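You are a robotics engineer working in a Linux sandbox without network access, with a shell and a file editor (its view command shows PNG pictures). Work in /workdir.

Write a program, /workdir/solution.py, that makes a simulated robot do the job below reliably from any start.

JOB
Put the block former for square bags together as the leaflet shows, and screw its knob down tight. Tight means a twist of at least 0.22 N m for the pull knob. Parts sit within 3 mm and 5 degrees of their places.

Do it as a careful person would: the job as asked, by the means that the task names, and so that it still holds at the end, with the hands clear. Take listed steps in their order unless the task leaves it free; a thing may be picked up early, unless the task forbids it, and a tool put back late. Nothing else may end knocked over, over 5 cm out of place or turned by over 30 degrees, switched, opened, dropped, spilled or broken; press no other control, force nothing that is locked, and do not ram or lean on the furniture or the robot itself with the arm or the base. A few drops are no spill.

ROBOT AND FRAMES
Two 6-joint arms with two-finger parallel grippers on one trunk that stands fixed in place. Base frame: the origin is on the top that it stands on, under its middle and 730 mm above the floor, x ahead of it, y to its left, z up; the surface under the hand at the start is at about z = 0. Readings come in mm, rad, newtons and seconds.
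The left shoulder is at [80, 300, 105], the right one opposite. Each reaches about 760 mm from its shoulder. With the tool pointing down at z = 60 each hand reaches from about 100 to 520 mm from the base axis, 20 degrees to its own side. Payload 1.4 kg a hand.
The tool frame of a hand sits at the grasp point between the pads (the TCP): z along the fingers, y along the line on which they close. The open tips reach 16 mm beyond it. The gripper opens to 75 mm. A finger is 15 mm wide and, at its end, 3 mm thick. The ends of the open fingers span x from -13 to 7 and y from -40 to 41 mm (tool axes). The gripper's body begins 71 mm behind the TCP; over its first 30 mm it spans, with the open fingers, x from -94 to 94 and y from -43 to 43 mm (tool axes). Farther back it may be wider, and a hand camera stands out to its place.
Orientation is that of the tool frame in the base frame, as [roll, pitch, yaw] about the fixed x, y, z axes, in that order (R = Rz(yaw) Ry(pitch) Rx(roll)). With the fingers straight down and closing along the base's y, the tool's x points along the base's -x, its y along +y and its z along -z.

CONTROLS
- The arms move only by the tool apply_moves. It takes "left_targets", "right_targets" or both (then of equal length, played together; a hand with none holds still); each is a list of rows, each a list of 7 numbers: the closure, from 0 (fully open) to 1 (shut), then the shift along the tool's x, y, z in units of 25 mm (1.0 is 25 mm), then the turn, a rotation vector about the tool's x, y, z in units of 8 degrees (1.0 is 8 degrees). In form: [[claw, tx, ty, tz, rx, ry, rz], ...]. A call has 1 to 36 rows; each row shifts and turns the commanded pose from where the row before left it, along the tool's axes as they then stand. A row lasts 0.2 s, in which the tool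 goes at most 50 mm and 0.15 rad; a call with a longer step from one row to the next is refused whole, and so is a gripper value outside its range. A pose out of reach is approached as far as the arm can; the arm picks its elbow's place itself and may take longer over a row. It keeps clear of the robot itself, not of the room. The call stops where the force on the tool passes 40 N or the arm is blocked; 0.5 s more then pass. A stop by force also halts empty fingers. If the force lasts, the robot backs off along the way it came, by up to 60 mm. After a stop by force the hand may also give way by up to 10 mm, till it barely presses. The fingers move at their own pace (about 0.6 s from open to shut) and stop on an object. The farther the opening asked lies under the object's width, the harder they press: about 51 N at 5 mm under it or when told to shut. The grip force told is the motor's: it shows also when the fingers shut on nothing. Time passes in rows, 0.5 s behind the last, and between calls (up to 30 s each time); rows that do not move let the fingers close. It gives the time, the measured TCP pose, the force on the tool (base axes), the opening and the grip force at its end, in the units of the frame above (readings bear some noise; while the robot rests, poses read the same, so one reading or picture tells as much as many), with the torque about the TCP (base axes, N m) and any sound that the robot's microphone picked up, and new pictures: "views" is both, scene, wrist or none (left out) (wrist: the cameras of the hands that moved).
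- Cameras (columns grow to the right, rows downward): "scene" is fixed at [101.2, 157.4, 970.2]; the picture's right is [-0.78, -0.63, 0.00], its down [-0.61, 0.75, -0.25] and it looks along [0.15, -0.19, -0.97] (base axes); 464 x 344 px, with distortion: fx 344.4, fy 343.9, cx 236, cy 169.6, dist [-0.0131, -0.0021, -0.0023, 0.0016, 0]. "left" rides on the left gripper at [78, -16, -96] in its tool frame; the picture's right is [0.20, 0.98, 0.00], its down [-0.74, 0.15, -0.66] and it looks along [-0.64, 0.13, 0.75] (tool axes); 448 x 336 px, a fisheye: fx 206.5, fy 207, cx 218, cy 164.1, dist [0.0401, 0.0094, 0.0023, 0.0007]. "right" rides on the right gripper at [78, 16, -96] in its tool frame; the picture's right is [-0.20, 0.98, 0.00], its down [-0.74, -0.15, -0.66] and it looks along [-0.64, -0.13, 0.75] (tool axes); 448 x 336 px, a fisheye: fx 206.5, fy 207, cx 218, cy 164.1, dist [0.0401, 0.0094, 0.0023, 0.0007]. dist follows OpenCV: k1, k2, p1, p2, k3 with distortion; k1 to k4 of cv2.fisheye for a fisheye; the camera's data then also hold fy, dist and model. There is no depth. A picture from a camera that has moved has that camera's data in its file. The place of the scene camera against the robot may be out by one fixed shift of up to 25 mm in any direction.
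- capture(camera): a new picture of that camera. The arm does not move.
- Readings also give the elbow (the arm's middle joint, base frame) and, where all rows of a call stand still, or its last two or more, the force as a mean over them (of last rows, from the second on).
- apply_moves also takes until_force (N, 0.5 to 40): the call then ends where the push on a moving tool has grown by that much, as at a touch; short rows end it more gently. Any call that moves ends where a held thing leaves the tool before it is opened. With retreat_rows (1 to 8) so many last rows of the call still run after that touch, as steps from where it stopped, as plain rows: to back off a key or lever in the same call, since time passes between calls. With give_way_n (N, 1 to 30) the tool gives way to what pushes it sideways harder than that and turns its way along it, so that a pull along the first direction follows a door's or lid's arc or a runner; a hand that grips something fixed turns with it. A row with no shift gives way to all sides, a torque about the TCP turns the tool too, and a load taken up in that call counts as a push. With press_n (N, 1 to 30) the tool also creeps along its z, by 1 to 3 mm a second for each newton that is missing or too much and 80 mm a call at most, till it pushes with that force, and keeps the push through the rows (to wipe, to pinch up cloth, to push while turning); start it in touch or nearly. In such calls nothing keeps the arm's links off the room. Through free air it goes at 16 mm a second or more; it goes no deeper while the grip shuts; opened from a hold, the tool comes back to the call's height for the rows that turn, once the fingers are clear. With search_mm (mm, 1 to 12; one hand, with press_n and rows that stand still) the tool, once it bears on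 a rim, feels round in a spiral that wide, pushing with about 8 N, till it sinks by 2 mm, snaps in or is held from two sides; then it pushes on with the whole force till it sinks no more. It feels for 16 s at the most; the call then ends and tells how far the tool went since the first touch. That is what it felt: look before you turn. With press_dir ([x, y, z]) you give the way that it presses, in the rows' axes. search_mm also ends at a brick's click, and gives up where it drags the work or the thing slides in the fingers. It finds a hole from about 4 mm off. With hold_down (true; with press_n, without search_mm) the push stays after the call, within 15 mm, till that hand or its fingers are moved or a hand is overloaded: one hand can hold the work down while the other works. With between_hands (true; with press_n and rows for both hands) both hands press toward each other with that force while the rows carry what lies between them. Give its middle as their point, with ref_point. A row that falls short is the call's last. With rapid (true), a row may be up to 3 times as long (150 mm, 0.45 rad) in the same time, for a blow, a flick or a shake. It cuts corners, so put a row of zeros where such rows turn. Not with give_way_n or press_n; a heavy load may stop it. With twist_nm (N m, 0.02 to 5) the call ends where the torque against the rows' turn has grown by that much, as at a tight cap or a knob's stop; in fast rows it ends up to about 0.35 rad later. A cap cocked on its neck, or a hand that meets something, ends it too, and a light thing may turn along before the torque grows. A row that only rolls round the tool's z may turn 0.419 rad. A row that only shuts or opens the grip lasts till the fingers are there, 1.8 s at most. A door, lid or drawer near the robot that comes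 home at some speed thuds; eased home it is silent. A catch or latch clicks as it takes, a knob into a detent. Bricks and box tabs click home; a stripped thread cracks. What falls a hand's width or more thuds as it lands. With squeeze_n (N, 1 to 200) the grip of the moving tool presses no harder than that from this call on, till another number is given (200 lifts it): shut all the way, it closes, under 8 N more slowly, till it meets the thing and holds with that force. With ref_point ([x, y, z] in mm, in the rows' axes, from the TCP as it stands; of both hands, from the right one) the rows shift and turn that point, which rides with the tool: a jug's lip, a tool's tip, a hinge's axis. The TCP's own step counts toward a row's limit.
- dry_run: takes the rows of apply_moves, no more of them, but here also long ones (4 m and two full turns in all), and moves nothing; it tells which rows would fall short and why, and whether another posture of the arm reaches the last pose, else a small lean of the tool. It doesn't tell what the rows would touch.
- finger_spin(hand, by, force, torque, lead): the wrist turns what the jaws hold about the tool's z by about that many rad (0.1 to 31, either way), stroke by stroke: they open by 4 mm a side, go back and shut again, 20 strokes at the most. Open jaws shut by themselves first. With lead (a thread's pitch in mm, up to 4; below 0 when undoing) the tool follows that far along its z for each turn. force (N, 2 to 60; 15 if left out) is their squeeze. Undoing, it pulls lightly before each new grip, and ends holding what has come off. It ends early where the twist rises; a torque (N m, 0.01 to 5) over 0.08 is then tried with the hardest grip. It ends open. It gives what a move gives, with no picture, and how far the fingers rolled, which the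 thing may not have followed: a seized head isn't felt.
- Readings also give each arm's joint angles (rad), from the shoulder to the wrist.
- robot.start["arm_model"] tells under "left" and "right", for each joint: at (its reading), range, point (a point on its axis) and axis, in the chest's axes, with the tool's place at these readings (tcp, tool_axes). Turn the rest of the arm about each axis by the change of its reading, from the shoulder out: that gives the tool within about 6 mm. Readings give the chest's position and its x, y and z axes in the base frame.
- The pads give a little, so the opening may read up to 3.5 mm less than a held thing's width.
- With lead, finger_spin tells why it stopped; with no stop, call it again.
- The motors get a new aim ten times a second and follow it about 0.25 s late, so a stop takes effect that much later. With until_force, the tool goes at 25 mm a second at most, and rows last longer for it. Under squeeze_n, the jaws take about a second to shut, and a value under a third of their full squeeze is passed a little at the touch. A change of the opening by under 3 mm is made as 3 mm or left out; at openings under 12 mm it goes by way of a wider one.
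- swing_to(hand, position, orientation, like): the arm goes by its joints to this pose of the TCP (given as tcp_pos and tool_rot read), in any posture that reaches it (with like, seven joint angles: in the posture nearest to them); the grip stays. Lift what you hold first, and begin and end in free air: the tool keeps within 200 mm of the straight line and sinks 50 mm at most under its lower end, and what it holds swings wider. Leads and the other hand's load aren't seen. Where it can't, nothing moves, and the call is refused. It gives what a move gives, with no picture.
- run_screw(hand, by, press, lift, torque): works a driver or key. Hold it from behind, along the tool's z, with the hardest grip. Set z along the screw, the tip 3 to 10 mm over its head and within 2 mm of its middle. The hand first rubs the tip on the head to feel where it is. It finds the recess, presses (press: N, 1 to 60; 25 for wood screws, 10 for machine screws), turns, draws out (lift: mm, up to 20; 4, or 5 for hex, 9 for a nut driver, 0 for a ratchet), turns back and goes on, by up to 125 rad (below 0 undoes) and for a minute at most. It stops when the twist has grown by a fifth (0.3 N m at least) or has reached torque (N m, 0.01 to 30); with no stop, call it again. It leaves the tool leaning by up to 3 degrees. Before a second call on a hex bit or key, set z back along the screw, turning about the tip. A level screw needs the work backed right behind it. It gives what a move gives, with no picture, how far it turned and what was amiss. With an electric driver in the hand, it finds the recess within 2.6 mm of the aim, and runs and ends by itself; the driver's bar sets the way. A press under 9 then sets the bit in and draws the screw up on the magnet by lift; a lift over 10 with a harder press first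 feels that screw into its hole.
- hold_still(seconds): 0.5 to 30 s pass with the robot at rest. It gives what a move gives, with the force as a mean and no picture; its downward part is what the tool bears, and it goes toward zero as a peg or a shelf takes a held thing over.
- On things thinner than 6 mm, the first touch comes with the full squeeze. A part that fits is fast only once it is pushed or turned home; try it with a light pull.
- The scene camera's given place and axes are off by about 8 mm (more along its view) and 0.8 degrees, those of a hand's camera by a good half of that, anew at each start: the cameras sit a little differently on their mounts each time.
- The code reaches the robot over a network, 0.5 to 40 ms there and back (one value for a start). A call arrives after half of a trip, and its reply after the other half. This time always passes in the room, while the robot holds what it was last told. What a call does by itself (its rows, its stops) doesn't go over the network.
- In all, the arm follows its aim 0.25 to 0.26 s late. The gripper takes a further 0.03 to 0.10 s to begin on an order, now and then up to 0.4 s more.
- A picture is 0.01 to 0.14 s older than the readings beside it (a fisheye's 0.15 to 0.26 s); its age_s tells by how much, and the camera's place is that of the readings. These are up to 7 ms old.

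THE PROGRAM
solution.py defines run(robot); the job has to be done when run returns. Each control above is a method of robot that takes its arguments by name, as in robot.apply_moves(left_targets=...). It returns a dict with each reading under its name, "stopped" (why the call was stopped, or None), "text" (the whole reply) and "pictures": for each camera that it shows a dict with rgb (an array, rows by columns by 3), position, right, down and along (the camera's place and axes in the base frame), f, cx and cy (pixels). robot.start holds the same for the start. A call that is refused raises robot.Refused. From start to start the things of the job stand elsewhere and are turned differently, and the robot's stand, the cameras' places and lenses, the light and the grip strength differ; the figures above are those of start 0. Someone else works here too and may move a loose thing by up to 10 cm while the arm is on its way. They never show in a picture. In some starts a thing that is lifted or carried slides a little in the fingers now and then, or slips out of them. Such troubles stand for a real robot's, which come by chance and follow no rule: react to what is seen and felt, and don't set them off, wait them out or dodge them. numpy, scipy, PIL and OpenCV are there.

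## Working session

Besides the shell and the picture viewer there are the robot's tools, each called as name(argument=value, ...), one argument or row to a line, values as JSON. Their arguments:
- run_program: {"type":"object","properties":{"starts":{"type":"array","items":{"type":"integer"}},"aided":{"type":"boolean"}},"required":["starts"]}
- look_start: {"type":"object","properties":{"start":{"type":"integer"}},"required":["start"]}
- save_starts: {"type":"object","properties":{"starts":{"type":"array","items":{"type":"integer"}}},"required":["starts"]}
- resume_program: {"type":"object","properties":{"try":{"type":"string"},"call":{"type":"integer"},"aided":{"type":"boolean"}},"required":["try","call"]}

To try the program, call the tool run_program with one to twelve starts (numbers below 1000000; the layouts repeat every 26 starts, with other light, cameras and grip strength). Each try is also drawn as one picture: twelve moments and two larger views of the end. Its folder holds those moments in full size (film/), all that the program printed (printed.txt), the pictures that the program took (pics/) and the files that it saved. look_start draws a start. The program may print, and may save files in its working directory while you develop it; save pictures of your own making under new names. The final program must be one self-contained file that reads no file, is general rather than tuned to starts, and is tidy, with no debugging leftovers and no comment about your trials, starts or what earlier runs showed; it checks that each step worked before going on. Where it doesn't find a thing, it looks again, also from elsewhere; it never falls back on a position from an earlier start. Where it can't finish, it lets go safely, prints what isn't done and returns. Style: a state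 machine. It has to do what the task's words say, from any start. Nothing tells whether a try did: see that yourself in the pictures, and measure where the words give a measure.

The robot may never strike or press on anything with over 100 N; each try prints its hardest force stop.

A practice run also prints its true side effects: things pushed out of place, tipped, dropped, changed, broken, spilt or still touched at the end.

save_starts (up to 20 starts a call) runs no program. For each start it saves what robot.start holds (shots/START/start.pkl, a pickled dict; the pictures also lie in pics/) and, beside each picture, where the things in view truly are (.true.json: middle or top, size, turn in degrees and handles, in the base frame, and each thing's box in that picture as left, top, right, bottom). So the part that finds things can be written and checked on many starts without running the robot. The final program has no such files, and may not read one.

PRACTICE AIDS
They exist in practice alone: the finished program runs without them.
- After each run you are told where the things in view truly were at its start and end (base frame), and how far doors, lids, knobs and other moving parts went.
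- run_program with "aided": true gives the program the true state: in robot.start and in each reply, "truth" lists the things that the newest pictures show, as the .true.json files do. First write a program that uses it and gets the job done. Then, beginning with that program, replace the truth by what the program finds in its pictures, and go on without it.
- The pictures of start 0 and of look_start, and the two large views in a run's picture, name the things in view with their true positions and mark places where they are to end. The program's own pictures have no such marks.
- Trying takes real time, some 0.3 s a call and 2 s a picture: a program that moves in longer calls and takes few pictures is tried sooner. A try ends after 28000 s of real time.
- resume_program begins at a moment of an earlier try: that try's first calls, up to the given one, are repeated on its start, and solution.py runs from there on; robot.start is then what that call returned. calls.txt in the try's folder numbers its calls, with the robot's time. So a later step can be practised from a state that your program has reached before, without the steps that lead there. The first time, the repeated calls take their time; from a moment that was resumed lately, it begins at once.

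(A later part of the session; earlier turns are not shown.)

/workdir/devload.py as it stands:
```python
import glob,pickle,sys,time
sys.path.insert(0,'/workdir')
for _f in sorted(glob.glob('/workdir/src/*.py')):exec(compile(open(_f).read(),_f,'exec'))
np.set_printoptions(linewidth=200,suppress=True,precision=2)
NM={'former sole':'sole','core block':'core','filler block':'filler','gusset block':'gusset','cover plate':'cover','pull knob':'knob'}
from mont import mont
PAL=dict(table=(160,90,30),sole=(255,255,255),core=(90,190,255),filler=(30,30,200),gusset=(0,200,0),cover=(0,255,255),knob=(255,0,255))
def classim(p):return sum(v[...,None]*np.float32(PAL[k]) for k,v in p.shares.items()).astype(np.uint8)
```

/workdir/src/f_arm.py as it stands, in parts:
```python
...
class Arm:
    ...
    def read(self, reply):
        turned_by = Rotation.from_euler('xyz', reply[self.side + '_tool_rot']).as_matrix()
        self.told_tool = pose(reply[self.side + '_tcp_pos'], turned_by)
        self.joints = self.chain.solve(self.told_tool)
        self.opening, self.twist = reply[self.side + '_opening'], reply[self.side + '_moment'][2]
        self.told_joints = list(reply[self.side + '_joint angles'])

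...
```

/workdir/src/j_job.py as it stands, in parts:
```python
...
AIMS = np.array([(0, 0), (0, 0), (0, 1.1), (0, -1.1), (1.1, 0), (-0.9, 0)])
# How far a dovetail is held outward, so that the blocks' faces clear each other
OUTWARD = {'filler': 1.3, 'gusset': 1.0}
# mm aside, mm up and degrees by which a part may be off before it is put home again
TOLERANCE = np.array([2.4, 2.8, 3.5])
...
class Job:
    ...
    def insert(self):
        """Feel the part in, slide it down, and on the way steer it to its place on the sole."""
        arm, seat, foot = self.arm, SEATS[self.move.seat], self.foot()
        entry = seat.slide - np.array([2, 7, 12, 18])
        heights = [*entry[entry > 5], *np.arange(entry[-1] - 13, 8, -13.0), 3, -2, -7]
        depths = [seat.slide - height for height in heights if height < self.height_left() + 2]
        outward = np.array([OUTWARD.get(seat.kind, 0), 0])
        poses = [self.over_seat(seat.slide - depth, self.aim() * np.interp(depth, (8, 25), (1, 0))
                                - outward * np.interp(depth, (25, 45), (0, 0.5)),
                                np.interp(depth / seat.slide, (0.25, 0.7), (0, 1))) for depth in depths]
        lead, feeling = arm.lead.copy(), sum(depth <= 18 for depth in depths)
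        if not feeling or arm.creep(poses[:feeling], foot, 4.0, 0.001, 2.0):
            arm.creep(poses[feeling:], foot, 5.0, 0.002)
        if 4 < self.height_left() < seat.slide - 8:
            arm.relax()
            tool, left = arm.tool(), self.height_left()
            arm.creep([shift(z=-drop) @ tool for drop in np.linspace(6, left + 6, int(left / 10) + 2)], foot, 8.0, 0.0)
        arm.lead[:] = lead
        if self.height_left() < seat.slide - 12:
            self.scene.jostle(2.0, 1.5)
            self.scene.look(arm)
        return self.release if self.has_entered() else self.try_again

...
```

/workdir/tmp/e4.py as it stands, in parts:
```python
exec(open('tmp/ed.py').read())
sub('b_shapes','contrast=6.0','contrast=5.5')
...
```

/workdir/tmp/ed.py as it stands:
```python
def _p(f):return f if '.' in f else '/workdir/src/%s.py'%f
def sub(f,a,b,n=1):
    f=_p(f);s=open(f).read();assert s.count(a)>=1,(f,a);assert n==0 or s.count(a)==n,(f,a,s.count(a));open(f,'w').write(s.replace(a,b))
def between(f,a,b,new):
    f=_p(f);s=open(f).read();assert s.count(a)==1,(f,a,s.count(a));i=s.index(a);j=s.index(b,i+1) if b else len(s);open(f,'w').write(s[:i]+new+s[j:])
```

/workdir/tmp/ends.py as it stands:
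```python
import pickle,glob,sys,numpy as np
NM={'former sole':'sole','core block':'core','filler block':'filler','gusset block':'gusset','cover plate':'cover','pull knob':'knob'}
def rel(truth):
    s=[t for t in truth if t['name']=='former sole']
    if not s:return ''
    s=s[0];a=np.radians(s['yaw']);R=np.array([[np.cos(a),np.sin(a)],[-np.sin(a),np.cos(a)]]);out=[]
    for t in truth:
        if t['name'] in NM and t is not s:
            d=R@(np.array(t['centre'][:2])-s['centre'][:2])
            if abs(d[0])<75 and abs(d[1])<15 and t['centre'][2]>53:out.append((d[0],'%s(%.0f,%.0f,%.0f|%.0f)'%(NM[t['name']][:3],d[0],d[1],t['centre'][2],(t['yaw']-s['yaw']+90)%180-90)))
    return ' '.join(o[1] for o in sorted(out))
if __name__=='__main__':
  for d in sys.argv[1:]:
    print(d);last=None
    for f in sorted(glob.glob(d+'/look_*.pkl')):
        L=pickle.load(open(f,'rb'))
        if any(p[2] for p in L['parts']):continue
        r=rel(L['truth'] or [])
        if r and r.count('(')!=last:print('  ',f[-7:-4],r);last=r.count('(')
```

```bash
cd /workdir && cat src/h_room.py src/i_planner.py
```

```text
# ----------------------------------------------------------------------------
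# Keeping clear of things, and finding a way between them
# ----------------------------------------------------------------------------
MARGIN = 22.0
JOINT_TRAVEL = np.array([350, 400, 300, 170, 170, 110])
POST = [box((-50, -50, 0), (50, 50, 110)), box((-36, -36, 0), (36, 36, 1000))]
ARM_FOOT_RADIUS = 68.0
WALL = box((-3000, -10, -3000), (3000, 3000, 3000))


def leaflet_planes():
    planes = LEAFLET.planes[0].copy()
    planes[:, 3] -= 12 + 35 * np.abs(planes[:, 0])
    return np.vstack([planes, (0, 0, 1, -LEAFLET_RIDGE[2] - 12)])


class Room:
    """What one arm has to keep clear of: convex bodies, the table, the arms' feet and, if asked, the other arm."""

    def __init__(self, scene, arm, parts=None, extra=(), with_other=True):
        self.scene, self.arm = scene, arm
        if parts is None:
            parts = [part for part in scene.parts if part.holder is not arm]
            parts += [Part(SEATS[name].kind, place) for name, place in scene.doubtful_seats()]
        bodies = [planes @ inverse(part.where()) for part in parts for planes in part.shape.boxes]
        bodies += POST + [leaflet_planes() @ inverse(scene.leaflet), WALL @ inverse(scene.wall)] + list(extra)
        self.planes = np.array(bodies, np.float32).transpose(1, 0, 2).reshape(-1, 4)
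        self.balls = np.array([(*each.chain.base[:2], z, ARM_FOOT_RADIUS) for each in scene.rig.arms for z in (15, 60, 105)])
        if with_other:
            centres, radii = arm.other.balls(arm.other.joints[None], arm.other.opening)
            self.balls = np.vstack([self.balls, np.c_[centres[0], radii + 8]])

    def gaps(self, centres, radii):
        """The distance of each ball from the nearest body."""
        flat = centres.reshape(-1, 3).astype(np.float32)
        gaps = (self.planes[:, :3] @ flat.T + self.planes[:, 3:]).reshape(6, -1, len(flat)).max(0).min(0)
        gaps = np.minimum(gaps, np.where(self.scene.clutter_at(flat), flat[:, 2] - CLUTTER_HEIGHT, np.inf))
        gaps = np.minimum(gaps, (cdist(self.balls[:, :3], flat) - self.balls[:, 3:]).min(0))
        return gaps.reshape(centres.shape[:-1]) - radii

    def clearance(self, joints, opening, load=None):
        """For each set of joints: the gap to the nearest thing, and the height of the lowest point."""
        result = []
        for batch in np.array_split(joints, len(joints) // 300 + 1):
            centres, radii = self.arm.balls(batch, opening, load)
            heights = centres[..., 2] - radii
            gaps = np.minimum(self.gaps(centres, radii).min(1), heights[:, radii > 14].min(1))
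            result.append(np.stack([gaps, heights.min(1)], 1))
        return np.vstack(result)

    def viewpoints(self, target):
        """The joints at which the hand's camera has a free view of a point, and the camera's places."""
        arm, tools, eyes = self.arm, [], []
        for heading, lean, distance in itertools.product(range(-150, 181, 30), (5, 20, 35), (230, 300)):
            tool = aimed((0, 0, 0), heading * DEG, lean * DEG)
            eyes.append(target - distance * aimed((0, 0, 0), heading * DEG, (lean + 20) * DEG)[:3, 2])
            tools.append(pose(eyes[-1] - carry(tool, arm.mount()[:3, 3])) @ tool)
        joints, eyes = np.nan_to_num(arm.solve(np.array(tools))), np.array(eyes)
        in_sight = self.gaps(np.linspace(eyes, 0.35 * eyes + 0.65 * target, 8), 0).min(0) > 0
        free = (arm.chain.slack(joints) > 0.08) & (self.clearance(joints, arm.opening) > (MARGIN, 110)).all(1)
        return joints[free & in_sight], eyes[free & in_sight]

    def route(self, goal):
        """Postures that lead to the goal, over the parts' tops if that can be done."""
        arm = self.arm
        nodes = [arm.joints, goal]
        for tool in arm.tool(arm.joints), arm.tool(goal):
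            inward = (arm.chain.base - tool[:3, 3]) * (1, 1, 0) / length((arm.chain.base - tool[:3, 3])[:2])
            nodes += [arm.eased(pose(up * UP + back * inward) @ tool) for up in (40, 90, 150, 200) for back in (0, up / 2)]
        nodes += [arm.posture(bearing, radius, height, lean) for bearing in range(-80, 101, 20)
                  for radius, height, lean in ((200, 265, 30), (320, 265, 32), (200, 350, 45), (420, 270, 45))]
        nodes = np.array(nodes[:2] + [node for node in nodes[2:] if arm.chain.slack(node) > 0.03])
        for height, margin in ((STUD_TOP + 12, MARGIN), (50, MARGIN), (20, MARGIN / 2)):
            path = self.shortest_way(nodes, np.array([margin, height]))
            if path:
                return path
        raise Trouble(f'there is no free way for the {arm.side} arm')

    def shortest_way(self, nodes, wanted):
        """The wanted gap and height have to be kept, except close to the two ends, where less is there."""
        arm = self.arm
        ends = self.clearance(nodes[:2], arm.opening, arm.load) - (1.5, 4)
        spots = arm.chain.forward(nodes[:2])[:, :3, 3]

        def free(joints):
            away = cdist(arm.chain.forward(joints)[:, :3, 3], spots)[..., None]
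            needed = np.minimum(wanted, (ends + away * (0.15, 0.45)).min(1))
            return (self.clearance(joints, arm.opening, arm.load) >= needed).all(1)

        nodes = nodes[free(nodes)]
        costs, checked = cdist(nodes * JOINT_TRAVEL, nodes * JOINT_TRAVEL) + 30, set()
        while True:
            distances, previous = dijkstra(costs, indices=0, return_predecessors=True)
            if np.isinf(distances[1]):
                return None
            path = [1]
            while path[0]:
                path.insert(0, previous[path[0]])
            for edge in set(zip(path, path[1:])) - checked:
                if free(np.linspace(*nodes[list(edge)], int(costs[edge] / 14) + 2)).all():
                    checked.add(edge)
                else:
                    costs[edge] = costs[edge[::-1]] = np.inf
            if checked.issuperset(zip(path, path[1:])):
                return list(nodes[path[1:]])
# ----------------------------------------------------------------------------
# Choosing grasps, the place to build, and places to set a part down in between
# ----------------------------------------------------------------------------
Grasp = collections.namedtuple('Grasp', 'tool width opening cost for_seat')
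Move = collections.namedtuple('Move', 'part arm grasp seat spot')
RELAY_COST, BUILDING_GAP = 10.0, 42.0
LIFT, NEAR, HOVER = 15.0, 38.0, 75.0


def low_tips(lean, cant):
    """The height of the grasp point at which the open fingers' tips just clear the table."""
    return 2.0 + 16.4 * np.cos(lean * DEG) + 5.8 * abs(np.sin(lean * DEG)) + 33 * abs(np.sin(cant * DEG))


# A way to hold a part, in its own frame: where, the fingers' heading, lean and cant (degrees), the
# width between the pads, how awkward it is, and whether the part can be put into its seat so
Hold = collections.namedtuple('Hold', 'spot heading lean cant width cost for_seat', defaults=[False])


def steep_holds(spot, heading, width, leans):
    """Holds from the side, with the camera over or under the fingers; they also reach a part that lies."""
    return [Hold(spot, heading + 180 * (side < 0), side * lean, 0, width, 3 + lean / 15)
            for lean in leans for side in (1, -1)]


def block_holds(kind):
    shape, holds = SHAPES[kind], []
    faces = {'core': [(0, 0, -14)], 'filler': [(0, -2, -11), (180, 2, 4)], 'gusset': [(0, 2.5, -8), (180, 5, 8)]}[kind]
    for heading, x, shallow in faces:
        holds += [Hold((x, 0, 87), heading, lean, 0, 2 * HALF_WIDTH, abs(lean - 27) / 15, 20 < lean < 50)
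                  for lean in (-15, 0, 12, 24, 29, 35, 45)]
        holds += steep_holds((shallow, 0, 87), heading, 2 * HALF_WIDTH, (55, 64, 72))
        holds += steep_holds((shallow, 0, 50), heading, 2 * HALF_WIDTH, (70, 90))
        y = (-21 if kind == 'gusset' else 0) * np.sign(90 - heading)
        holds += steep_holds((0, y, 84), 90 - heading, shape.high[0] - shape.low[0], (35, 45, 55, 64, 72))
        holds += steep_holds((0, y, 50), 90 - heading, shape.high[0] - shape.low[0], (70, 90))
    return holds


def holds_for(kind):
    if kind == 'sole':
        return [Hold((0, 0, 80), heading, lean, 0, 12.0, abs(lean - 20) / 20, True) for heading in (0, 90)
                for lean in (-15, 0, 12, 25, 37, 50)] + steep_holds((0, -8, 75), 90, 12.0, (62, 70, 100))
    if kind == 'cover':
        return [Hold((x, 0, low_tips(lean, cant)), 0, lean, cant, 2 * HALF_WIDTH,
                     abs(lean - 18) / 12 + abs(x) / 20 + abs(cant), lean > 5 and x == cant == 0)
                for lean, x, cant in itertools.product((-15, 0, 10, 16, 22, 29, 36), (0, -40, 40), (0, -6, 6))]
    if kind == 'knob':
        holds = [Hold((0, 0, 25), 15, lean, 0, 37.0, abs(lean - 18) / 12, 10 < lean < 35) for lean in (-20, 0, 14, 22, 30, 38)]
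        return (holds + steep_holds((-4.8, -1.3, 27), 15, 37.0, (35, 48, 75, 90))
                + steep_holds((-5.8, -1.55, 16.5), 15, 37.0, (122, 135, 148)))
    return block_holds(kind)


@functools.lru_cache(maxsize=None)
def grasps_for(kind):
    """Each hold with wide and with narrow jaws; those that the part's symmetry repeats are left out."""
    return [Grasp(aimed(hold.spot, hold.heading * DEG, hold.lean * DEG) @ turn(x=hold.cant * DEG), hold.width,
                  min(hold.width + spare, FULL_OPENING), hold.cost + extra, hold.for_seat)
            for hold in holds_for(kind) for spare, extra in ((26, 0), (13, 3))]


def grasp_costs(room, kind, frames, grasps, rise=LIFT):
    """How awkward it is to hold a part (inf: it cannot be done): by pose, turn of symmetry and grasp."""
    arm = room.arm
    frames = np.reshape(frames, (-1, 1, 4, 4)) @ alike(kind)
    tools = frames[:, :, None] @ np.array([grasp.tool for grasp in grasps])
    openings, downward = np.array([grasp.opening for grasp in grasps]), tools[..., 2, 2] < -0.2
    slack, gaps = np.zeros(downward.shape), np.zeros(downward.shape)
    slack[downward] = np.minimum(arm.slack(tools[downward]), arm.slack(shift(z=rise) @ tools[downward]))
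    for opening in set(openings):
        able = (slack > 0.04) & (openings == opening)
        if able.any():
            visited = [shift(z=rise) @ tools[able]] + [tools[able] @ shift(z=-back) for back in (0, NEAR, HOVER)]
            gap, lowest = room.clearance(np.nan_to_num(arm.solve(np.concatenate(visited))), opening).T
            gaps[able] = (gap * (lowest > 0)).reshape(len(visited), -1).min(0)
    awkward = 25 * np.maximum(0.2 - slack, 0) + 0.5 * np.maximum(12 - gaps, 0)
    return np.where(gaps > 2.5, [grasp.cost for grasp in grasps] + awkward, np.inf)


class Planner:
    def __init__(self, scene):
        self.scene, self.arms = scene, scene.rig.arms
        self.site, self.shunned = None, collections.Counter()

    def shun(self, move, cost):
        self.shunned[move.part, move.arm, move.grasp.tool.tobytes()] += cost

    def rooms(self, without=None, empty=False, built=False):
        """The room of each arm, with or without the loose parts and the finished former."""
        parts = [part for part in self.scene.parts if part is not without and not part.holder and not empty]
        extra = [FORMER.boxes[0] @ inverse(self.site)] if built else []
        return [Room(self.scene, arm, parts, extra, with_other=False) for arm in self.arms]

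    def pick_costs(self, part, rooms=None):
        """The cost of taking a part where it stands: by arm and grasp."""
        grasps = grasps_for(part.kind)
        return np.array([grasp_costs(room, part.kind, part.frame, grasps)[0].min(0)
                         + [self.shunned[part, room.arm, grasp.tool.tobytes()] for grasp in grasps]
                         for room in rooms or self.rooms(part)])

    @staticmethod
    def seat_costs(name, sites, rooms):
        """The cost of bringing a part into its seat: by site, arm and grasp."""
        seat, sites = SEATS[name], np.reshape(sites, (-1, 4, 4))
        grasps = grasps_for(seat.kind)
        usable = np.array([index for index, grasp in enumerate(grasps) if grasp.for_seat][::2])
        costs = np.full((len(sites), 2, len(grasps)), np.inf)
        for side, room in enumerate(rooms):
            found = grasp_costs(room, seat.kind, sites @ seat.place, [grasps[index] for index in usable], seat.slide + 12)
            costs[:, side, usable] = costs[:, side, usable + 1] = found.min(1)
        return costs

    @staticmethod
    def pairing(picks, seats):
        """The ways to share out parts among seats, and the cost of each way by site."""
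        ways = list(itertools.permutations(range(len(picks)), len(seats)))
        totals = [sum(np.minimum((picks[index] + seat).min((1, 2)), seat.min((1, 2)) + RELAY_COST)
                      for index, seat in zip(way, seats)) for way in ways]
        return ways, np.array(totals)

    @staticmethod
    def site_gaps(sites, part):
        """How far a part stays from the former at each site."""
        outline = carry(part.frame, part.shape.points[::6])
        return np.array([footprint_gap(FORMER, site, outline).min() for site in sites])

    def choose_site(self):
        """Where to build: both hands can work there, and few parts have to be set down on the way."""
        sites = np.array([upright(x, y, yaw * DEG) for x in range(150, 380, 25) for y in range(-100, 101, 25)
                          for yaw in range(45, 136, 15)
                          if all(230 < length((x, y, 0) - arm.chain.base) < 430 for arm in self.arms)])
        rooms = self.rooms(empty=True)
        outlines = FORMER.skeleton @ sites[:, :3, :3].transpose(0, 2, 1) + sites[:, None, :3, 3]
        gaps = rooms[0].gaps(outlines + 50 * UP, 0).min(1)
        sites, totals = sites[gaps > 45], 0.1 * np.maximum(110 - gaps[gaps > 45], 0)
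        for kind in SHAPES:
            parts = self.scene.loose(kind)
            seats = [self.seat_costs(name, sites, rooms) for name in self.scene.free_seats(kind)]
            picks = [self.pick_costs(part, rooms) for part in parts]
            totals += self.pairing(picks, seats[:len(parts)])[1].min(0) if parts else 0
            totals += sum(RELAY_COST * np.maximum(seat.min((1, 2)) - 1.5, 0) for seat in seats)
            for part in parts if kind != 'sole' else ():
                gaps = self.site_gaps(sites, part)
                totals += RELAY_COST * (gaps < BUILDING_GAP + 6) + 0.05 * np.maximum(80 - gaps, 0)
        if not np.isfinite(totals).any():
            raise Trouble('there is no room to build the former')
        self.site = sites[totals.argmin()]

    def in_the_way(self):
        """Loose parts that stand too near the site, or that the finished former would shut in."""
        rooms = self.rooms(empty=True, built=True)
        gaps = [(part, self.site_gaps([self.site], part)[0]) for part in self.scene.loose() if part.kind != 'sole']
        return [part for part, gap in gaps
                if gap < BUILDING_GAP or gap < 160 and np.isinf(self.pick_costs(part, rooms).min())]

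    def free_spots(self, part, room, way=0):
        """Poses on the bare table, away from the site and from other things; way 0 is standing."""
        poses, spacing = resting_poses(part.kind, 30)[way], 70 if way else 40
        spots = np.array([(x, y, 0.0) for x in range(110, 520, spacing) for y in range(-460, 461, spacing)])
        size = np.linalg.norm(carry(poses[0], part.shape.skeleton)[:, :2], axis=1).max()
        gaps = np.minimum(room.gaps(spots + 8 * UP, size), footprint_gap(FORMER, self.site, spots) - size - BUILDING_GAP + 15)
        around = spots[:, None] + np.array(at_height(circle(size + 10, 8), 0))
        spots = spots[(gaps > 28) & ~self.scene.clutter_at(around).any(1)]
        return np.array([pose(spot) @ each for spot in spots for each in poses]).reshape(-1, 4, 4)

    def costs_at(self, part, frames, rooms, costs):
        """The best (arm, grasp) choices, and what each costs in all if it also holds the part in each pose."""
        grasps = grasps_for(part.kind)
        choices = [(side, index) for side in (0, 1) for index in np.argsort(costs[side])[:8] if np.isfinite(costs[side, index])]
        return choices, np.array([grasp_costs(rooms[side], part.kind, frames, [grasps[index]]).min((1, 2))
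                                  + costs[side, index] for side, index in choices])

    def relay(self, part, picks, onward, way=0):
        """A move to a free spot from which the part can be taken onward, or at least toward the middle."""
        rooms = self.rooms(part, built=True)
        frames = self.free_spots(part, rooms[0], way)
        if not (len(frames) and np.isfinite(picks).any() and np.isfinite(onward).any()):
            return None
        (choices, first), (_, second) = [self.costs_at(part, frames, rooms, costs) for costs in (picks, onward)]
        travel = cdist(frames[:, :2, 3], [part.frame[:2, 3], self.site[:2, 3]]) @ (1 / 300, 1 / 100)
        totals = first + np.minimum(second.min(0), onward.min() + 3 * RELAY_COST) + travel
        choice, spot = np.unravel_index(totals.argmin(), totals.shape)
        side, index = choices[choice]
        move = Move(part, self.arms[side], grasps_for(part.kind)[index], None, frames[spot])
        return move if np.isfinite(totals.min()) else None

    def stand_up(self, part, picks, seats):
        """A move that stands a part up; a fallen one may first have to be laid down more handily."""
        if is_standing(part.kind, part.frame):
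            return self.relay(part, picks, seats)
        rooms, grasps = self.rooms(part, built=True), grasps_for(part.kind)
        standing = self.free_spots(part, rooms[0])[::7]
        raising = np.array([grasp_costs(room, part.kind, standing, grasps).min((0, 1), initial=np.inf) for room in rooms])
        way = min((way for way, down in enumerate(UNDERSIDES[part.kind]) if abs(down[2]) < 0.9), default=0,
                  key=lambda way: (alike(part.kind)[:, :3, :3] @ UNDERSIDES[part.kind][way] @ part.frame[2, :3]).min())
        lying = self.free_spots(part, rooms[0], way)[::5]
        taking = np.array([grasp_costs(room, part.kind, lying, grasps).min((0, 1), initial=np.inf) for room in rooms])
        direct = (picks + raising).min() < (taking + raising).min() + 1.5 * RELAY_COST
        return ((not direct and self.relay(part, picks, taking + raising, way))
                or self.relay(part, np.where(np.isfinite(raising), picks, np.inf), seats))

    def put_away(self, part, arm, grasp):
        """A move that sets a held part down on a free spot nearby, standing if that can be done."""
        room = self.rooms(built=True)[self.arms.index(arm)]
        grasp = grasp._replace(tool=inverse(part.frame))
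        for way in range(len(UNDERSIDES[part.kind])):
            frames = self.free_spots(part, room, way)
            costs = grasp_costs(room, part.kind, frames, [grasp]).min((1, 2))
            if np.isfinite(costs).any():
                travel = cdist(frames[:, :2, 3], [part.middle()[:2], self.site[:2, 3]]).sum(1) / 100
                return Move(part, arm, grasp, None, frames[(costs + travel).argmin()])
        raise Trouble(f'there is no place to set the {part.kind} down')

    def refit(self, name):
        """A move that takes a seated part and puts it home again."""
        part = self.scene.seated[name]
        rooms = self.rooms(part)
        costs = self.pick_costs(part, rooms) + self.seat_costs(name, self.site, rooms)[0]
        side, index = np.unravel_index(costs.argmin(), costs.shape)
        return Move(part, self.arms[side], grasps_for(part.kind)[index], name, None) if np.isfinite(costs.min()) else None

    def move_aside(self, part):
        seats = [self.seat_costs(name, self.site, self.rooms(empty=True))[0] for name in self.scene.free_seats(part.kind)]
        return self.stand_up(part, self.pick_costs(part), np.min(seats, 0)) if seats else None

    def next_move(self, kind):
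        """The best move toward seating a part of this kind."""
        for part in self.in_the_way():
            move = self.move_aside(part)
            if move:
                return move
        parts, names = self.scene.loose(kind), self.scene.free_seats(kind)
        picks = [self.pick_costs(part) for part in parts]
        seats = [self.seat_costs(name, self.site, self.rooms(parts[0] if kind == 'sole' else None)) for name in names]
        ways, totals = self.pairing(picks, seats[:len(parts)])
        pairs = [(picks[index] + seat[0], parts[index], picks[index], seat[0], name)
                 for index, seat, name in zip(ways[totals.argmin()], seats, names)]
        for costs, part, pick, seat, name in sorted(pairs, key=lambda pair: pair[0].min()):
            if costs.min() < seat.min() + 1.5 * RELAY_COST:
                side, index = np.unravel_index(costs.argmin(), costs.shape)
                return Move(part, self.arms[side], grasps_for(kind)[index], name, None)
            move = self.stand_up(part, pick, seat)
            if move:
                return move
        for neighbour in sorted(self.scene.loose(), key=lambda other: length(other.middle() - parts[0].middle()))[1:3]:
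            move = length(neighbour.middle() - parts[0].middle()) < 170 and self.move_aside(neighbour)
            if move:
                return move
        raise Trouble(f'the {kind} cannot be taken')
```

```bash
cd /workdir && rm -rf tmp/src_031 && cp -r src tmp/src_031 && cat > /tmp/e1.py <<'EOF'
exec(open('tmp/ed.py').read())
sub('j_job', """# How far a dovetail is held outward, so that the blocks' faces clear each other
OUTWARD = {'filler': 1.3, 'gusset': 1.0}
""", """# mm by which a dovetail is held outward as it enters, so that the blocks' faces clear each other,
# and inward at the end, so that no play is left between them
OUTWARD, INWARD = {'filler': 1.3, 'gusset': 1.0}, 2.5
""")
sub('j_job', """        outward = np.array([OUTWARD.get(seat.kind, 0), 0])
""", """        inward = np.array([INWARD * (seat.kind in OUTWARD), 0])
""")
sub('j_job', "- outward * np.interp(depth, (25, 45), (0, 0.5)),", "- inward * np.interp(depth, (25, 90), (0, 1)),")
EOF
python3 /tmp/e1.py && cat solution.py && cat tmp/resume.txt; cat devhooks.py | head -80
```

```text
exec(open('/workdir/devload.py').read())
exec(open('/workdir/devhooks.py').read())
exec(open('/workdir/tmp/exp.py').read())
028_start70 635
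import os,builtins
_T0=time.time();_LAY=pickle.load(open('/workdir/tmp/layouts.pkl','rb'))
DEV=dict(n=0,truth=None,t=0,calls=0,save=True,verbose=True)
def say(*a):
    with open('log.txt','a') as f:builtins.print('[%d t%.0f]'%(DEV['calls'],DEV['t']),*a,file=f)
def print(*a):say('>>',*a)
_call=Rig.call
def call(self,control,**k):
    r=_call(self,control,**k);DEV['calls']+=1;DEV['t']=r['t'];DEV['last']=r
    if r.get('pictures') and r.get('truth') is not None:DEV['truth']=r['truth']
    if 'out of reach' in r['text']:say('REACH',[l for l in r['text'].split('\n') if 'reach' in l])
    if r['stopped'] or r.get('sound') or r.get('sounds') or 'heard' in r['text'] or 'sound' in r['text']:say('REPLY',control,r['stopped'],[l for l in r['text'].split('\n') if 'heard' in l])
    return r
Rig.call=call
_follow=Scene.follow;_locate=Sight.locate
def locate(self,*a,**k):
    m=_locate(self,*a,**k);DEV['m']=m;return m
Sight.locate=locate
def follow(self,sight,part,cs):
    DEV['m']=None;res=_follow(self,sight,part,cs);m=DEV['m']
    if m is not None and (part.holder or part.seat or m.range<260):DEV.setdefault('log',[]).append('%s%s%s s%.2f c%.2f u%.0f'%(part.kind[:3],'*' if part.holder else '=' if part.seat else '','' if part.sight is sight else ' FAIL',m.support,m.colour,m.surprise))
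    return res
Scene.follow=follow
_admit=Scene.admit
def admit(self,sight,kind,m,cs):
    b=list(self.parts);_admit(self,sight,kind,m,cs);p=self.parts[-1]
    if p.match is m:DEV.setdefault('log',[]).append('%s %s%s up%s s%.2f c%.2f r%.0f'%('RE' if p in b else 'NEW',kind[:3],p.middle().round().astype(int).tolist(),p.frame[2,:3].round(1).tolist(),m.support,m.colour,m.range))
Scene.admit=admit
_forget=Scene.forget
def forget(self,part):say('  FORGET',part.kind,part.middle().round(),part.seat);_forget(self,part)
Scene.forget=forget
_ff=Scene.find_former
def find_former(self,s,cs,*a):
    b=self.seated['sole'].frame;_ff(self,s,cs,*a)
    if b is not self.seated['sole'].frame or not self.former_in(s):say('  FIND_FORMER',self.former_in(s),step_between(b,self.seated['sole'].frame)*[1,1,1,57,57,57])
Scene.find_former=find_former
_look=Scene.look;_pic=Arm.picture
def picture(self):
    p=_pic(self);DEV['pic']=p;return p
Arm.picture=picture
def draw(scene,s,rgb):
    im=cv2.resize(np.ascontiguousarray(rgb[...,::-1]),None,fx=2,fy=2,interpolation=cv2.INTER_CUBIC)
    im=np.clip(im*min(2.5,140/max(np.median(im),1)),0,255).astype(np.uint8)
    for p in scene.parts:
        v=EdgeView(s,p.shape,s.frame_of(p),scene.bodies(s,p)+[s.own_hand()])
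        for x in v.pixels:cv2.circle(im,tuple(int(round((c*2+.5)*4)) for c in x),4,(0,255,0) if p.sight is s else (0,0,255),-1,cv2.LINE_AA,2)
    return im
def look(self,arm,search=False):
    DEV['log']=[];s=_look(self,arm,search);DEV['n']+=1
    if DEV['save']:cv2.imwrite('dbg_%03d.jpg'%DEV['n'],draw(self,s,DEV['pic']['rgb']),[cv2.IMWRITE_JPEG_QUALITY,85])
    extra=''
    if DEV.get('dump',True):pickle.dump(dict(pic=DEV['pic'],cast=arm.cast,opening=arm.opening,mount=arm.mount(),camera=s.camera(),parts=[(p.kind,s.frame_of(p),p.holder is arm,p.seat,p.sight is s) for p in self.parts],truth=DEV['truth']),open('look_%03d.pkl'%DEV['n'],'wb'))
    if arm.load is not None and DEV['truth'] and JOB.move.seat not in(None,'sole') and SEATS[JOB.move.seat].anchor in self.seated:
        an=self.seated[SEATS[JOB.move.seat].anchor]
        def tr(p):
            c=[t for t in DEV['truth'] if NM.get(t['name'])==p.kind]
            return min(c,key=lambda t:length(p.middle()-t['centre'])) if c else None
        a,b=tr(an),tr(arm.load)
        if a and b and length((arm.load.middle()-an.middle())[:2])<130:
            Rm=an.frame[:3,:3].T;dy=a['yaw']*DEG-yaw_of(an.frame);Rt=Rm@rotation((0,0,-wrap(dy,SYMMETRY[an.kind])))
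            extra='est %s yaw %.1f | true %s yaw %.0f tilt %s'%((Rm@(arm.load.middle()-an.middle())).round(1),wrap(yaw_of(arm.load.where())-yaw_of(an.frame),np.pi)/DEG,(Rt@(np.array(b['centre'])-a['centre'])).round(1),(b['yaw']-a['yaw']+90)%180-90,b['tilt'])
    if DEV['verbose']:say('look',DEV['n'],arm.side[0],', '.join(DEV['log']),extra)
    return s
Scene.look=look
_settle=Arm.settle
def settle(self,goal,tol,point):
    DEV['gl']=[];DEV['point']=point;_settle(self,goal,tol,point)
    if DEV['verbose']:say('  settle miss %.1f'%self.miss(goal,point),' '.join('%g,%g,%g'%tuple(g) for g in DEV['gl']))
Arm.settle=settle
_creep=Arm.creep;_glide=Arm.glide
def glide(self,goal,*a,**k):
    _glide(self,goal,*a,**k);p=DEV.get('point',np.zeros(3));DEV.setdefault('gl',[]).append((carry(self.tool(),p)-carry(self.tool(goal),p)).round(1).tolist())
Arm.glide=glide
def creep(self,poses,point=np.zeros(3),*a,**k):
    DEV['gl']=[];DEV['point']=point;r=_creep(self,poses,point,*a,**k)
    if DEV['verbose']:say('  creep',r,len(poses),' '.join('%g,%g,%g'%tuple(g) for g in DEV['gl']))
    return r
Arm.creep=creep
_send=Arm.send;JL=[]
def send(self,rows,**k):
```

```bash
cd /workdir && sed -n 80,140p devhooks.py; cat tmp/sm.py; df -h /workdir | tail -1; du -sh runs
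```

```text
def send(self,rows,**k):
    b=self.joints;r=_send(self,rows,**k);JL.append(dict(side=self.side,before=b,after=self.joints,cmd=self.chain.solve(self.command),rows=len(rows),load=self.load and self.load.kind,tau=self.chain.gravity(self.joints),call=DEV['calls'],force=r[self.side+'_force'],moment=r[self.side+'_moment']));return r
Arm.send=send

import types
_mod=types.ModuleType('devjob');sys.modules['devjob']=_mod
for _k,_v in list(globals().items()):
    if isinstance(_v,type) and _k in('Job','Rig','Arm','Chain','Belief','Scene','Part','Planner','Shape','Grasp','Move','Seat','Match','EdgeView','Picture','Sight'):
        _v.__module__='devjob';setattr(_mod,_k,_v)
class _P(pickle.Pickler):
    def persistent_id(self,o):
        if o is DEV.get('robot'):return 'robot'
        if isinstance(o,Sight):return 'none'
        if isinstance(o,Picture):return 'overview'
        if isinstance(o,Shape):
            for k,v in SHAPES.items():
                if v is o:return 'shape:'+k
class _U(pickle.Unpickler):
    def persistent_load(self,i):
        if i.startswith('shape:'):return SHAPES[i[6:]]
        if i=='overview':return Picture(DEV['overview'],colour_cast(DEV['overview']['rgb']))
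        return DEV['robot'] if i=='robot' else None
def load_job(name,call,robot=None):
    DEV['robot']=robot or object();f=sorted(glob.glob('/workdir/runs/%s/job_%03d_*.pkl'%(name,call)))[-1]
    DEV['overview']=pickle.load(open('/workdir/runs/%s/overview.pkl'%name,'rb'))
    job,state,n=_U(open(f,'rb')).load();DEV['calls']=call;DEV['n']=n
    return job,getattr(job,state)
_step=Job.step
def step(self,state):
    DEV['steps']=DEV.get('steps',0)+1
    if state.__name__!='survey':_P(open('job_%03d_%03d_%s.pkl'%(DEV['calls'],DEV['steps'],state.__name__),'wb')).dump((self,state.__name__,DEV['n']))
    if DEV['verbose']:say('STATE',state.__name__)
    nxt=_step(self,state);n=state.__name__
    if n=='insert' and self.arm.load:say('  inserted',self.part.kind,'left %.1f'%self.height_left(),'misses',self.misses)
    if n in('release','inspect','tighten') and self.scene.seated:say('  MISFIT',' '.join('%s%s'%(k[:1]+SEATS[k].kind[:3],self.scene.misfit(k).round(1).tolist()) for k in self.scene.seated if k!='sole'),'| TRUE',rel(DEV['truth'] or []))
    if n in('wind','tighten'):say('  wound %.0f twist %.2f'%(self.wound/DEG,self.twist))
    return nxt
exec(open('/workdir/tmp/ends.py').read().split("if __name__")[0])
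Job.step=step
def begin(robot):
    global JOB
    DEV['robot']=robot
    if robot.start['t']>0.5:
        name,call=open('/workdir/tmp/resume.txt').read().split()[:2];JOB,state=load_job(name,int(call),robot)
    else:
        JOB=Job(robot);state=JOB.survey;DEV['overview']=robot.start['pictures']['scene']
    pickle.dump(DEV['overview'],open('overview.pkl','wb'))
    return JOB,state
def run(robot):
    job,state=begin(robot)
    try:job.run(state)
    except Exception:
        import traceback;say('CRASH',traceback.format_exc());raise
    finally:pickle.dump(JL,open('joints.pkl','wb'))
    say('real %.0f s cpu %.0f'%(time.time()-_T0,time.process_time()))
import sys,re,glob
for run in sorted(sum([glob.glob('/workdir/runs/%s*'%a) for a in sys.argv[1:]],[])):
    out=[];n=0;miss=0;tight=0
    for l in open(run+'/log.txt'):
        l=l.rstrip();m=re.match(r'\[(\d+) t\d+\] +(.*)',l)
        if not m:out.append(l[:150]);continue
        c,t=m[1],m[2]
        if t.startswith('>> the') and 'takes' in t:
            w=t.split();out.append('%s:%s%s%s'%(c,w[2][0],w[6][:3].upper(),'' if 'seat' in t else '~'))
        elif t.startswith('>>'):out.append('\n   %s %s'%(c,t[3:130].replace('the commanded pose is now the measured one','')))
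        elif t.startswith('REPLY') and 'torque grew' not in t and 'held thing left' not in t:out.append('\n   %s %s'%(c,t[:140]))
        elif t.startswith(('REACH','CRASH')):out.append('\n   %s %s'%(c,t[:300]))
        elif t=='STATE try_again':out.append('miss')
        elif t=='STATE tighten':out.append('T')
        elif t=='STATE wind':n+=1
        elif t.startswith(('STATE seek','STATE reach_knob','STATE put_away','STATE abandon')):out.append(t[6:])
        elif t.startswith('real'):out.append('(%s, %d strokes)'%(t,n))
    print('==',run.split('/')[-1],' '.join(out))
/dev/vda        252G  5.9G   76G   8% /
4.4G	runs
```

run_program(
  starts=[70,74,76,83,84,85,86,87,88,89,90,91],
  aided=true,
)

```text
start 70: the program ran to its end; ended at 1298 s after 729 calls; force stops 0; side effects: none; picture: runs/032_start70/film.png
truly, at the start (base frame, mm): former sole middle [185.0, 40.0, 63.0], turned -103.0 degrees; core block middle [283.0, 173.0, 50.0], turned 82.0 degrees; filler block middle [436.0, 235.0, 50.0], turned -133.0 degrees; gusset block middle [299.0, 351.0, 50.0], turned 158.0 degrees; filler block middle [303.0, 82.0, 50.0], turned -48.0 degrees; gusset block middle [437.0, 89.0, 50.0], turned -19.0 degrees; cover plate middle [406.0, -38.0, 6.0], turned 102.0 degrees; pull knob middle [170.0, 268.0, 18.0], turned 98.0 degrees; leaflet middle [636.0, 202.0, 133.0], turned -97.0 degrees
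truly, at the end (base frame, mm): former sole middle [227.0, -46.0, 63.0], turned -66.0 degrees; core block middle [227.0, -46.0, 56.0], turned 113.0 degrees; filler block middle [212.0, -13.0, 56.0], turned 114.0 degrees; gusset block middle [204.0, 6.0, 56.0], turned 114.0 degrees; cover plate middle [227.0, -46.0, 112.0], turned 113.0 degrees; pull knob middle [227.0, -46.0, 135.0], turned 97.0 degrees

start 74: the program ran to its end; ended at 1040 s after 564 calls; force stops 0; side effects: none; picture: runs/032_start74/film.png
truly, at the start (base frame, mm): former sole middle [135.0, 43.0, 63.0], turned 140.0 degrees; core block middle [376.0, 303.0, 50.0], turned -68.0 degrees; filler block middle [298.0, -42.0, 50.0], turned 118.0 degrees; gusset block middle [396.0, 0.0, 50.0], turned 107.0 degrees; filler block middle [332.0, 172.0, 50.0], turned 31.0 degrees; gusset block middle [457.0, -82.0, 50.0], turned 92.0 degrees; cover plate middle [281.0, -164.0, 6.0], turned -2.0 degrees; pull knob middle [262.0, 84.0, 18.0], turned -111.0 degrees; leaflet middle [639.0, -18.0, 133.0], turned -93.0 degrees; banded white bag stack middle [660.0, 610.0, 19.0], turned 2.0 degrees
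truly, at the end (base frame, mm): former sole middle [167.0, 49.0, 63.0], turned 82.0 degrees; core block middle [166.0, 49.0, 56.0], turned -98.0 degrees; filler block middle [170.0, 84.0, 56.0], turned 82.0 degrees; gusset block middle [173.0, 104.0, 56.0], turned 82.0 degrees; filler block middle [160.0, 14.0, 56.0], turned -99.0 degrees; gusset block middle [157.0, -8.0, 56.0], turned -99.0 degrees; cover plate middle [166.0, 49.0, 112.0], turned 82.0 degrees; pull knob middle [167.0, 49.0, 135.0], turned 148.0 degrees

start 76: the program ran to its end; ended at 1001 s after 546 calls; force stops 0; side effects: none; picture: runs/032_start76/film.png
truly, at the start (base frame, mm): former sole middle [323.0, -29.0, 63.0], turned -76.0 degrees; core block middle [469.0, -213.0, 50.0], turned -29.0 degrees; filler block middle [220.0, 39.0, 50.0], turned -96.0 degrees; gusset block middle [245.0, -137.0, 50.0], turned 11.0 degrees; filler block middle [368.0, -347.0, 50.0], turned -127.0 degrees; gusset block middle [524.0, -354.0, 50.0], turned -59.0 degrees; cover plate middle [523.0, -481.0, 6.0], turned 60.0 degrees; pull knob middle [377.0, -243.0, 18.0], turned 103.0 degrees; banded white bag stack middle [247.0, 474.0, 19.0], turned 47.0 degrees; leaflet middle [699.0, -9.0, 133.0], turned -40.0 degrees
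truly, at the end (base frame, mm): former sole middle [331.0, -4.0, 63.0], turned -96.0 degrees; core block middle [331.0, -4.0, 56.0], turned 83.0 degrees; filler block middle [335.0, 31.0, 56.0], turned 84.0 degrees; gusset block middle [324.0, -61.0, 56.0], turned -98.0 degrees; filler block middle [327.0, -39.0, 56.0], turned -97.0 degrees; gusset block middle [337.0, 53.0, 56.0], turned 84.0 degrees; cover plate middle [331.0, -4.0, 112.0], turned 81.0 degrees; pull knob middle [331.0, -4.0, 135.0], turned 35.0 degrees; banded white bag stack middle [247.0, 474.0, 19.0], turned 47.0 degrees

start 83: the program ran to its end; ended at 899 s after 498 calls; force stops 0; side effects: none; picture: runs/032_start83/film.png
truly, at the start (base frame, mm): former sole middle [394.0, 232.0, 63.0], turned 166.0 degrees; core block middle [512.0, 483.0, 50.0], turned -18.0 degrees; filler block middle [397.0, 457.0, 50.0], turned -154.0 degrees; gusset block middle [309.0, 93.0, 50.0], turned -106.0 degrees; filler block middle [13.0, 136.0, 50.0], turned -71.0 degrees; gusset block middle [215.0, 1.0, 50.0], turned 39.0 degrees; cover plate middle [190.0, 214.0, 6.0], turned 16.0 degrees; pull knob middle [535.0, 240.0, 18.0], turned -104.0 degrees; leaflet middle [538.0, -15.0, 133.0], turned -141.0 degrees
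truly, at the end (base frame, mm): former sole middle [193.0, 8.0, 63.0], turned 77.0 degrees; core block middle [193.0, 8.0, 56.0], turned -102.0 degrees; filler block middle [201.0, 42.0, 56.0], turned 77.0 degrees; gusset block middle [182.0, -47.0, 56.0], turned -102.0 degrees; filler block middle [186.0, -26.0, 56.0], turned -102.0 degrees; gusset block middle [206.0, 63.0, 56.0], turned 77.0 degrees; cover plate middle [192.0, 8.0, 112.0], turned -102.0 degrees; pull knob middle [193.0, 8.0, 135.0], turned 30.0 degrees

start 84: the program ran to its end; ended at 907 s after 505 calls; force stops 0; side effects: none; picture: runs/032_start84/film.png
truly, at the start (base frame, mm): former sole middle [276.0, 100.0, 63.0], turned -83.0 degrees; core block middle [219.0, 271.0, 50.0], turned 22.0 degrees; filler block middle [478.0, 319.0, 50.0], turned -157.0 degrees; gusset block middle [380.0, 10.0, 50.0], turned 9.0 degrees; filler block middle [291.0, -207.0, 50.0], turned -86.0 degrees; gusset block middle [361.0, -324.0, 50.0], turned -7.0 degrees; cover plate middle [180.0, -85.0, 6.0], turned -131.0 degrees; pull knob middle [204.0, 92.0, 18.0], turned -8.0 degrees; banded white bag stack middle [660.0, 510.0, 19.0], turned 2.0 degrees; leaflet middle [653.0, -20.0, 133.0], turned -89.0 degrees
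truly, at the end (base frame, mm): former sole middle [197.0, -51.0, 63.0], turned -94.0 degrees; core block middle [196.0, -51.0, 56.0], turned -94.0 degrees; filler block middle [198.0, -16.0, 56.0], turned 86.0 degrees; gusset block middle [191.0, -107.0, 56.0], turned -95.0 degrees; filler block middle [193.0, -86.0, 56.0], turned -95.0 degrees; gusset block middle [200.0, 6.0, 56.0], turned 85.0 degrees; cover plate middle [196.0, -51.0, 112.0], turned -95.0 degrees; pull knob middle [197.0, -51.0, 135.0], turned -87.0 degrees

start 85: the program ran to its end; ended at 1052 s after 552 calls; force stops 0; side effects: none; picture: runs/032_start85/film.png
truly, at the start (base frame, mm): former sole middle [468.0, -24.0, 63.0], turned -80.0 degrees; core block middle [208.0, 310.0, 50.0], turned 36.0 degrees; filler block middle [278.0, 200.0, 50.0], turned -82.0 degrees; gusset block middle [331.0, -170.0, 50.0], turned 162.0 degrees; filler block middle [297.0, -75.0, 50.0], turned 6.0 degrees; gusset block middle [167.0, -16.0, 50.0], turned 28.0 degrees; cover plate middle [236.0, -224.0, 6.0], turned 64.0 degrees; pull knob middle [350.0, 60.0, 18.0], turned 111.0 degrees; banded white bag stack middle [660.0, 510.0, 19.0], turned 2.0 degrees; leaflet middle [636.0, -9.0, 133.0], turned -88.0 degrees
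truly, at the end (base frame, mm): former sole middle [232.0, 68.0, 63.0], turned -61.0 degrees; core block middle [232.0, 67.0, 56.0], turned -61.0 degrees; filler block middle [215.0, 98.0, 56.0], turned 119.0 degrees; gusset block middle [260.0, 18.0, 56.0], turned -61.0 degrees; filler block middle [250.0, 37.0, 56.0], turned -61.0 degrees; gusset block middle [205.0, 116.0, 56.0], turned 119.0 degrees; cover plate middle [233.0, 68.0, 112.0], turned 119.0 degrees; pull knob middle [232.0, 68.0, 135.0], turned -44.0 degrees

start 86: the program ran to its end; ended at 1084 s after 597 calls; force stops 0; side effects: none; picture: runs/032_start86/film.png
truly, at the start (base frame, mm): former sole middle [311.0, 169.0, 63.0], turned 148.0 degrees; core block middle [74.0, 123.0, 50.0], turned -160.0 degrees; filler block middle [405.0, -31.0, 50.0], turned -62.0 degrees; gusset block middle [414.0, 219.0, 50.0], turned -179.0 degrees; filler block middle [266.0, -17.0, 50.0], turned -141.0 degrees; gusset block middle [224.0, -322.0, 50.0], turned 55.0 degrees; cover plate middle [228.0, -205.0, 6.0], turned 19.0 degrees; pull knob middle [478.0, 91.0, 18.0], turned 22.0 degrees; banded white bag stack middle [660.0, 510.0, 19.0], turned 2.0 degrees; leaflet middle [646.0, -29.0, 133.0], turned -91.0 degrees
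truly, at the end (base frame, mm): former sole middle [173.0, -50.0, 63.0], turned 86.0 degrees; core block middle [174.0, -50.0, 56.0], turned -95.0 degrees; filler block middle [171.0, -85.0, 56.0], turned -95.0 degrees; gusset block middle [179.0, 6.0, 56.0], turned 85.0 degrees; filler block middle [176.0, -15.0, 56.0], turned 85.0 degrees; gusset block middle [169.0, -106.0, 56.0], turned -95.0 degrees; cover plate middle [174.0, -50.0, 112.0], turned 86.0 degrees; pull knob middle [173.0, -50.0, 135.0], turned -169.0 degrees

start 87: the program ran to its end; ended at 1020 s after 560 calls; force stops 0; side effects: none; picture: runs/032_start87/film.png
truly, at the start (base frame, mm): former sole middle [225.0, -62.0, 63.0], turned -135.0 degrees; core block middle [484.0, -51.0, 50.0], turned 151.0 degrees; filler block middle [467.0, 209.0, 50.0], turned 36.0 degrees; gusset block middle [170.0, -210.0, 50.0], turned 179.0 degrees; filler block middle [276.0, -182.0, 50.0], turned -83.0 degrees; gusset block middle [321.0, -369.0, 50.0], turned 93.0 degrees; cover plate middle [391.0, -184.0, 6.0], turned -55.0 degrees; pull knob middle [381.0, 38.0, 18.0], turned 141.0 degrees; leaflet middle [652.0, -202.0, 133.0], turned -95.0 degrees; banded white bag stack middle [660.0, 410.0, 19.0], turned 2.0 degrees
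truly, at the end (base frame, mm): former sole middle [196.0, -22.0, 63.0], turned -95.0 degrees; core block middle [197.0, -21.0, 56.0], turned 84.0 degrees; filler block middle [201.0, 14.0, 56.0], turned 83.0 degrees; gusset block middle [192.0, -77.0, 56.0], turned -96.0 degrees; filler block middle [194.0, -56.0, 56.0], turned -96.0 degrees; gusset block middle [203.0, 37.0, 56.0], turned 83.0 degrees; cover plate middle [196.0, -21.0, 112.0], turned 86.0 degrees; pull knob middle [196.0, -22.0, 135.0], turned 90.0 degrees

start 88: the program ran to its end; ended at 1213 s after 676 calls; force stops 0; side effects: none; picture: runs/032_start88/film.png
truly, at the start (base frame, mm): former sole middle [253.0, 30.0, 63.0], turned 70.0 degrees; core block middle [190.0, 113.0, 50.0], turned -149.0 degrees; filler block middle [456.0, 280.0, 50.0], turned 11.0 degrees; gusset block middle [104.0, -82.0, 50.0], turned 155.0 degrees; filler block middle [161.0, -125.0, 50.0], turned -6.0 degrees; gusset block middle [45.0, 137.0, 50.0], turned 1.0 degrees; cover plate middle [337.0, -119.0, 6.0], turned -160.0 degrees; pull knob middle [216.0, 384.0, 18.0], turned -173.0 degrees; leaflet middle [462.0, -261.0, 133.0], turned -134.0 degrees
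truly, at the end (base frame, mm): former sole middle [270.0, 15.0, 63.0], turned 66.0 degrees; core block middle [270.0, 16.0, 56.0], turned -114.0 degrees; filler block middle [256.0, -16.0, 56.0], turned -114.0 degrees; gusset block middle [293.0, 68.0, 56.0], turned 66.0 degrees; filler block middle [284.0, 48.0, 56.0], turned 66.0 degrees; gusset block middle [247.0, -35.0, 56.0], turned -114.0 degrees; cover plate middle [270.0, 16.0, 112.0], turned -114.0 degrees; pull knob middle [270.0, 15.0, 135.0], turned -13.0 degrees; leaflet middle [462.0, -261.0, 133.0], turned -134.0 degrees

start 89: the program ran to its end; ended at 1027 s after 555 calls; force stops 0; side effects: none; picture: runs/032_start89/film.png
truly, at the start (base frame, mm): former sole middle [309.0, 120.0, 63.0], turned 24.0 degrees; core block middle [259.0, 245.0, 50.0], turned -177.0 degrees; filler block middle [350.0, 259.0, 50.0], turned -50.0 degrees; gusset block middle [430.0, 12.0, 50.0], turned -45.0 degrees; filler block middle [523.0, -271.0, 50.0], turned -45.0 degrees; gusset block middle [336.0, 19.0, 50.0], turned 10.0 degrees; cover plate middle [146.0, -135.0, 6.0], turned 164.0 degrees; pull knob middle [160.0, 315.0, 18.0], turned 104.0 degrees; leaflet middle [625.0, 25.0, 133.0], turned -88.0 degrees; banded white bag stack middle [660.0, 610.0, 19.0], turned 2.0 degrees
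truly, at the end (base frame, mm): former sole middle [193.0, 38.0, 63.0], turned -97.0 degrees; core block middle [192.0, 38.0, 56.0], turned 83.0 degrees; filler block middle [187.0, 3.0, 56.0], turned -98.0 degrees; gusset block middle [184.0, -19.0, 56.0], turned -98.0 degrees; filler block middle [196.0, 73.0, 56.0], turned 84.0 degrees; gusset block middle [197.0, 94.0, 56.0], turned 84.0 degrees; cover plate middle [192.0, 39.0, 112.0], turned 83.0 degrees; pull knob middle [193.0, 38.0, 135.0], turned -170.0 degrees

start 90: the program ran to its end; ended at 1050 s after 576 calls; force stops 0; side effects: none; picture: runs/032_start90/film.png
truly, at the start (base frame, mm): former sole middle [332.0, 498.0, 63.0], turned 119.0 degrees; core block middle [338.0, 153.0, 50.0], turned 17.0 degrees; filler block middle [538.0, 319.0, 50.0], turned 16.0 degrees; gusset block middle [373.0, 239.0, 50.0], turned -52.0 degrees; filler block middle [254.0, 48.0, 50.0], turned -129.0 degrees; gusset block middle [428.0, 116.0, 50.0], turned -172.0 degrees; cover plate middle [232.0, 304.0, 6.0], turned 110.0 degrees; pull knob middle [421.0, 307.0, 18.0], turned 83.0 degrees; leaflet middle [609.0, 39.0, 133.0], turned -131.0 degrees
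truly, at the end (base frame, mm): former sole middle [213.0, -82.0, 63.0], turned -81.0 degrees; core block middle [213.0, -83.0, 56.0], turned -80.0 degrees; filler block middle [219.0, -118.0, 56.0], turned -80.0 degrees; gusset block middle [223.0, -140.0, 56.0], turned -80.0 degrees; filler block middle [207.0, -48.0, 56.0], turned 100.0 degrees; gusset block middle [203.0, -27.0, 56.0], turned 100.0 degrees; cover plate middle [214.0, -82.0, 112.0], turned 100.0 degrees; pull knob middle [213.0, -82.0, 135.0], turned -115.0 degrees

start 91: the program ran to its end; ended at 1125 s after 600 calls; force stops 0; side effects: none; picture: runs/032_start91/film.png
truly, at the start (base frame, mm): former sole middle [224.0, 202.0, 63.0], turned -9.0 degrees; core block middle [229.0, 64.0, 50.0], turned 8.0 degrees; filler block middle [227.0, -70.0, 50.0], turned 60.0 degrees; gusset block middle [309.0, 352.0, 50.0], turned 0.0 degrees; filler block middle [324.0, 13.0, 50.0], turned -16.0 degrees; gusset block middle [207.0, -225.0, 50.0], turned 83.0 degrees; cover plate middle [396.0, -210.0, 6.0], turned -142.0 degrees; pull knob middle [454.0, 173.0, 18.0], turned 53.0 degrees; leaflet middle [653.0, -45.0, 133.0], turned -93.0 degrees; banded white bag stack middle [660.0, 510.0, 19.0], turned 2.0 degrees
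truly, at the end (base frame, mm): former sole middle [197.0, 66.0, 63.0], turned -95.0 degrees; core block middle [196.0, 67.0, 56.0], turned 85.0 degrees; filler block middle [199.0, 102.0, 56.0], turned 86.0 degrees; gusset block middle [191.0, 10.0, 56.0], turned -96.0 degrees; filler block middle [193.0, 32.0, 56.0], turned -96.0 degrees; gusset block middle [200.0, 123.0, 56.0], turned 86.0 degrees; cover plate middle [197.0, 67.0, 112.0], turned -95.0 degrees; pull knob middle [197.0, 66.0, 135.0], turned -170.0 degrees
```

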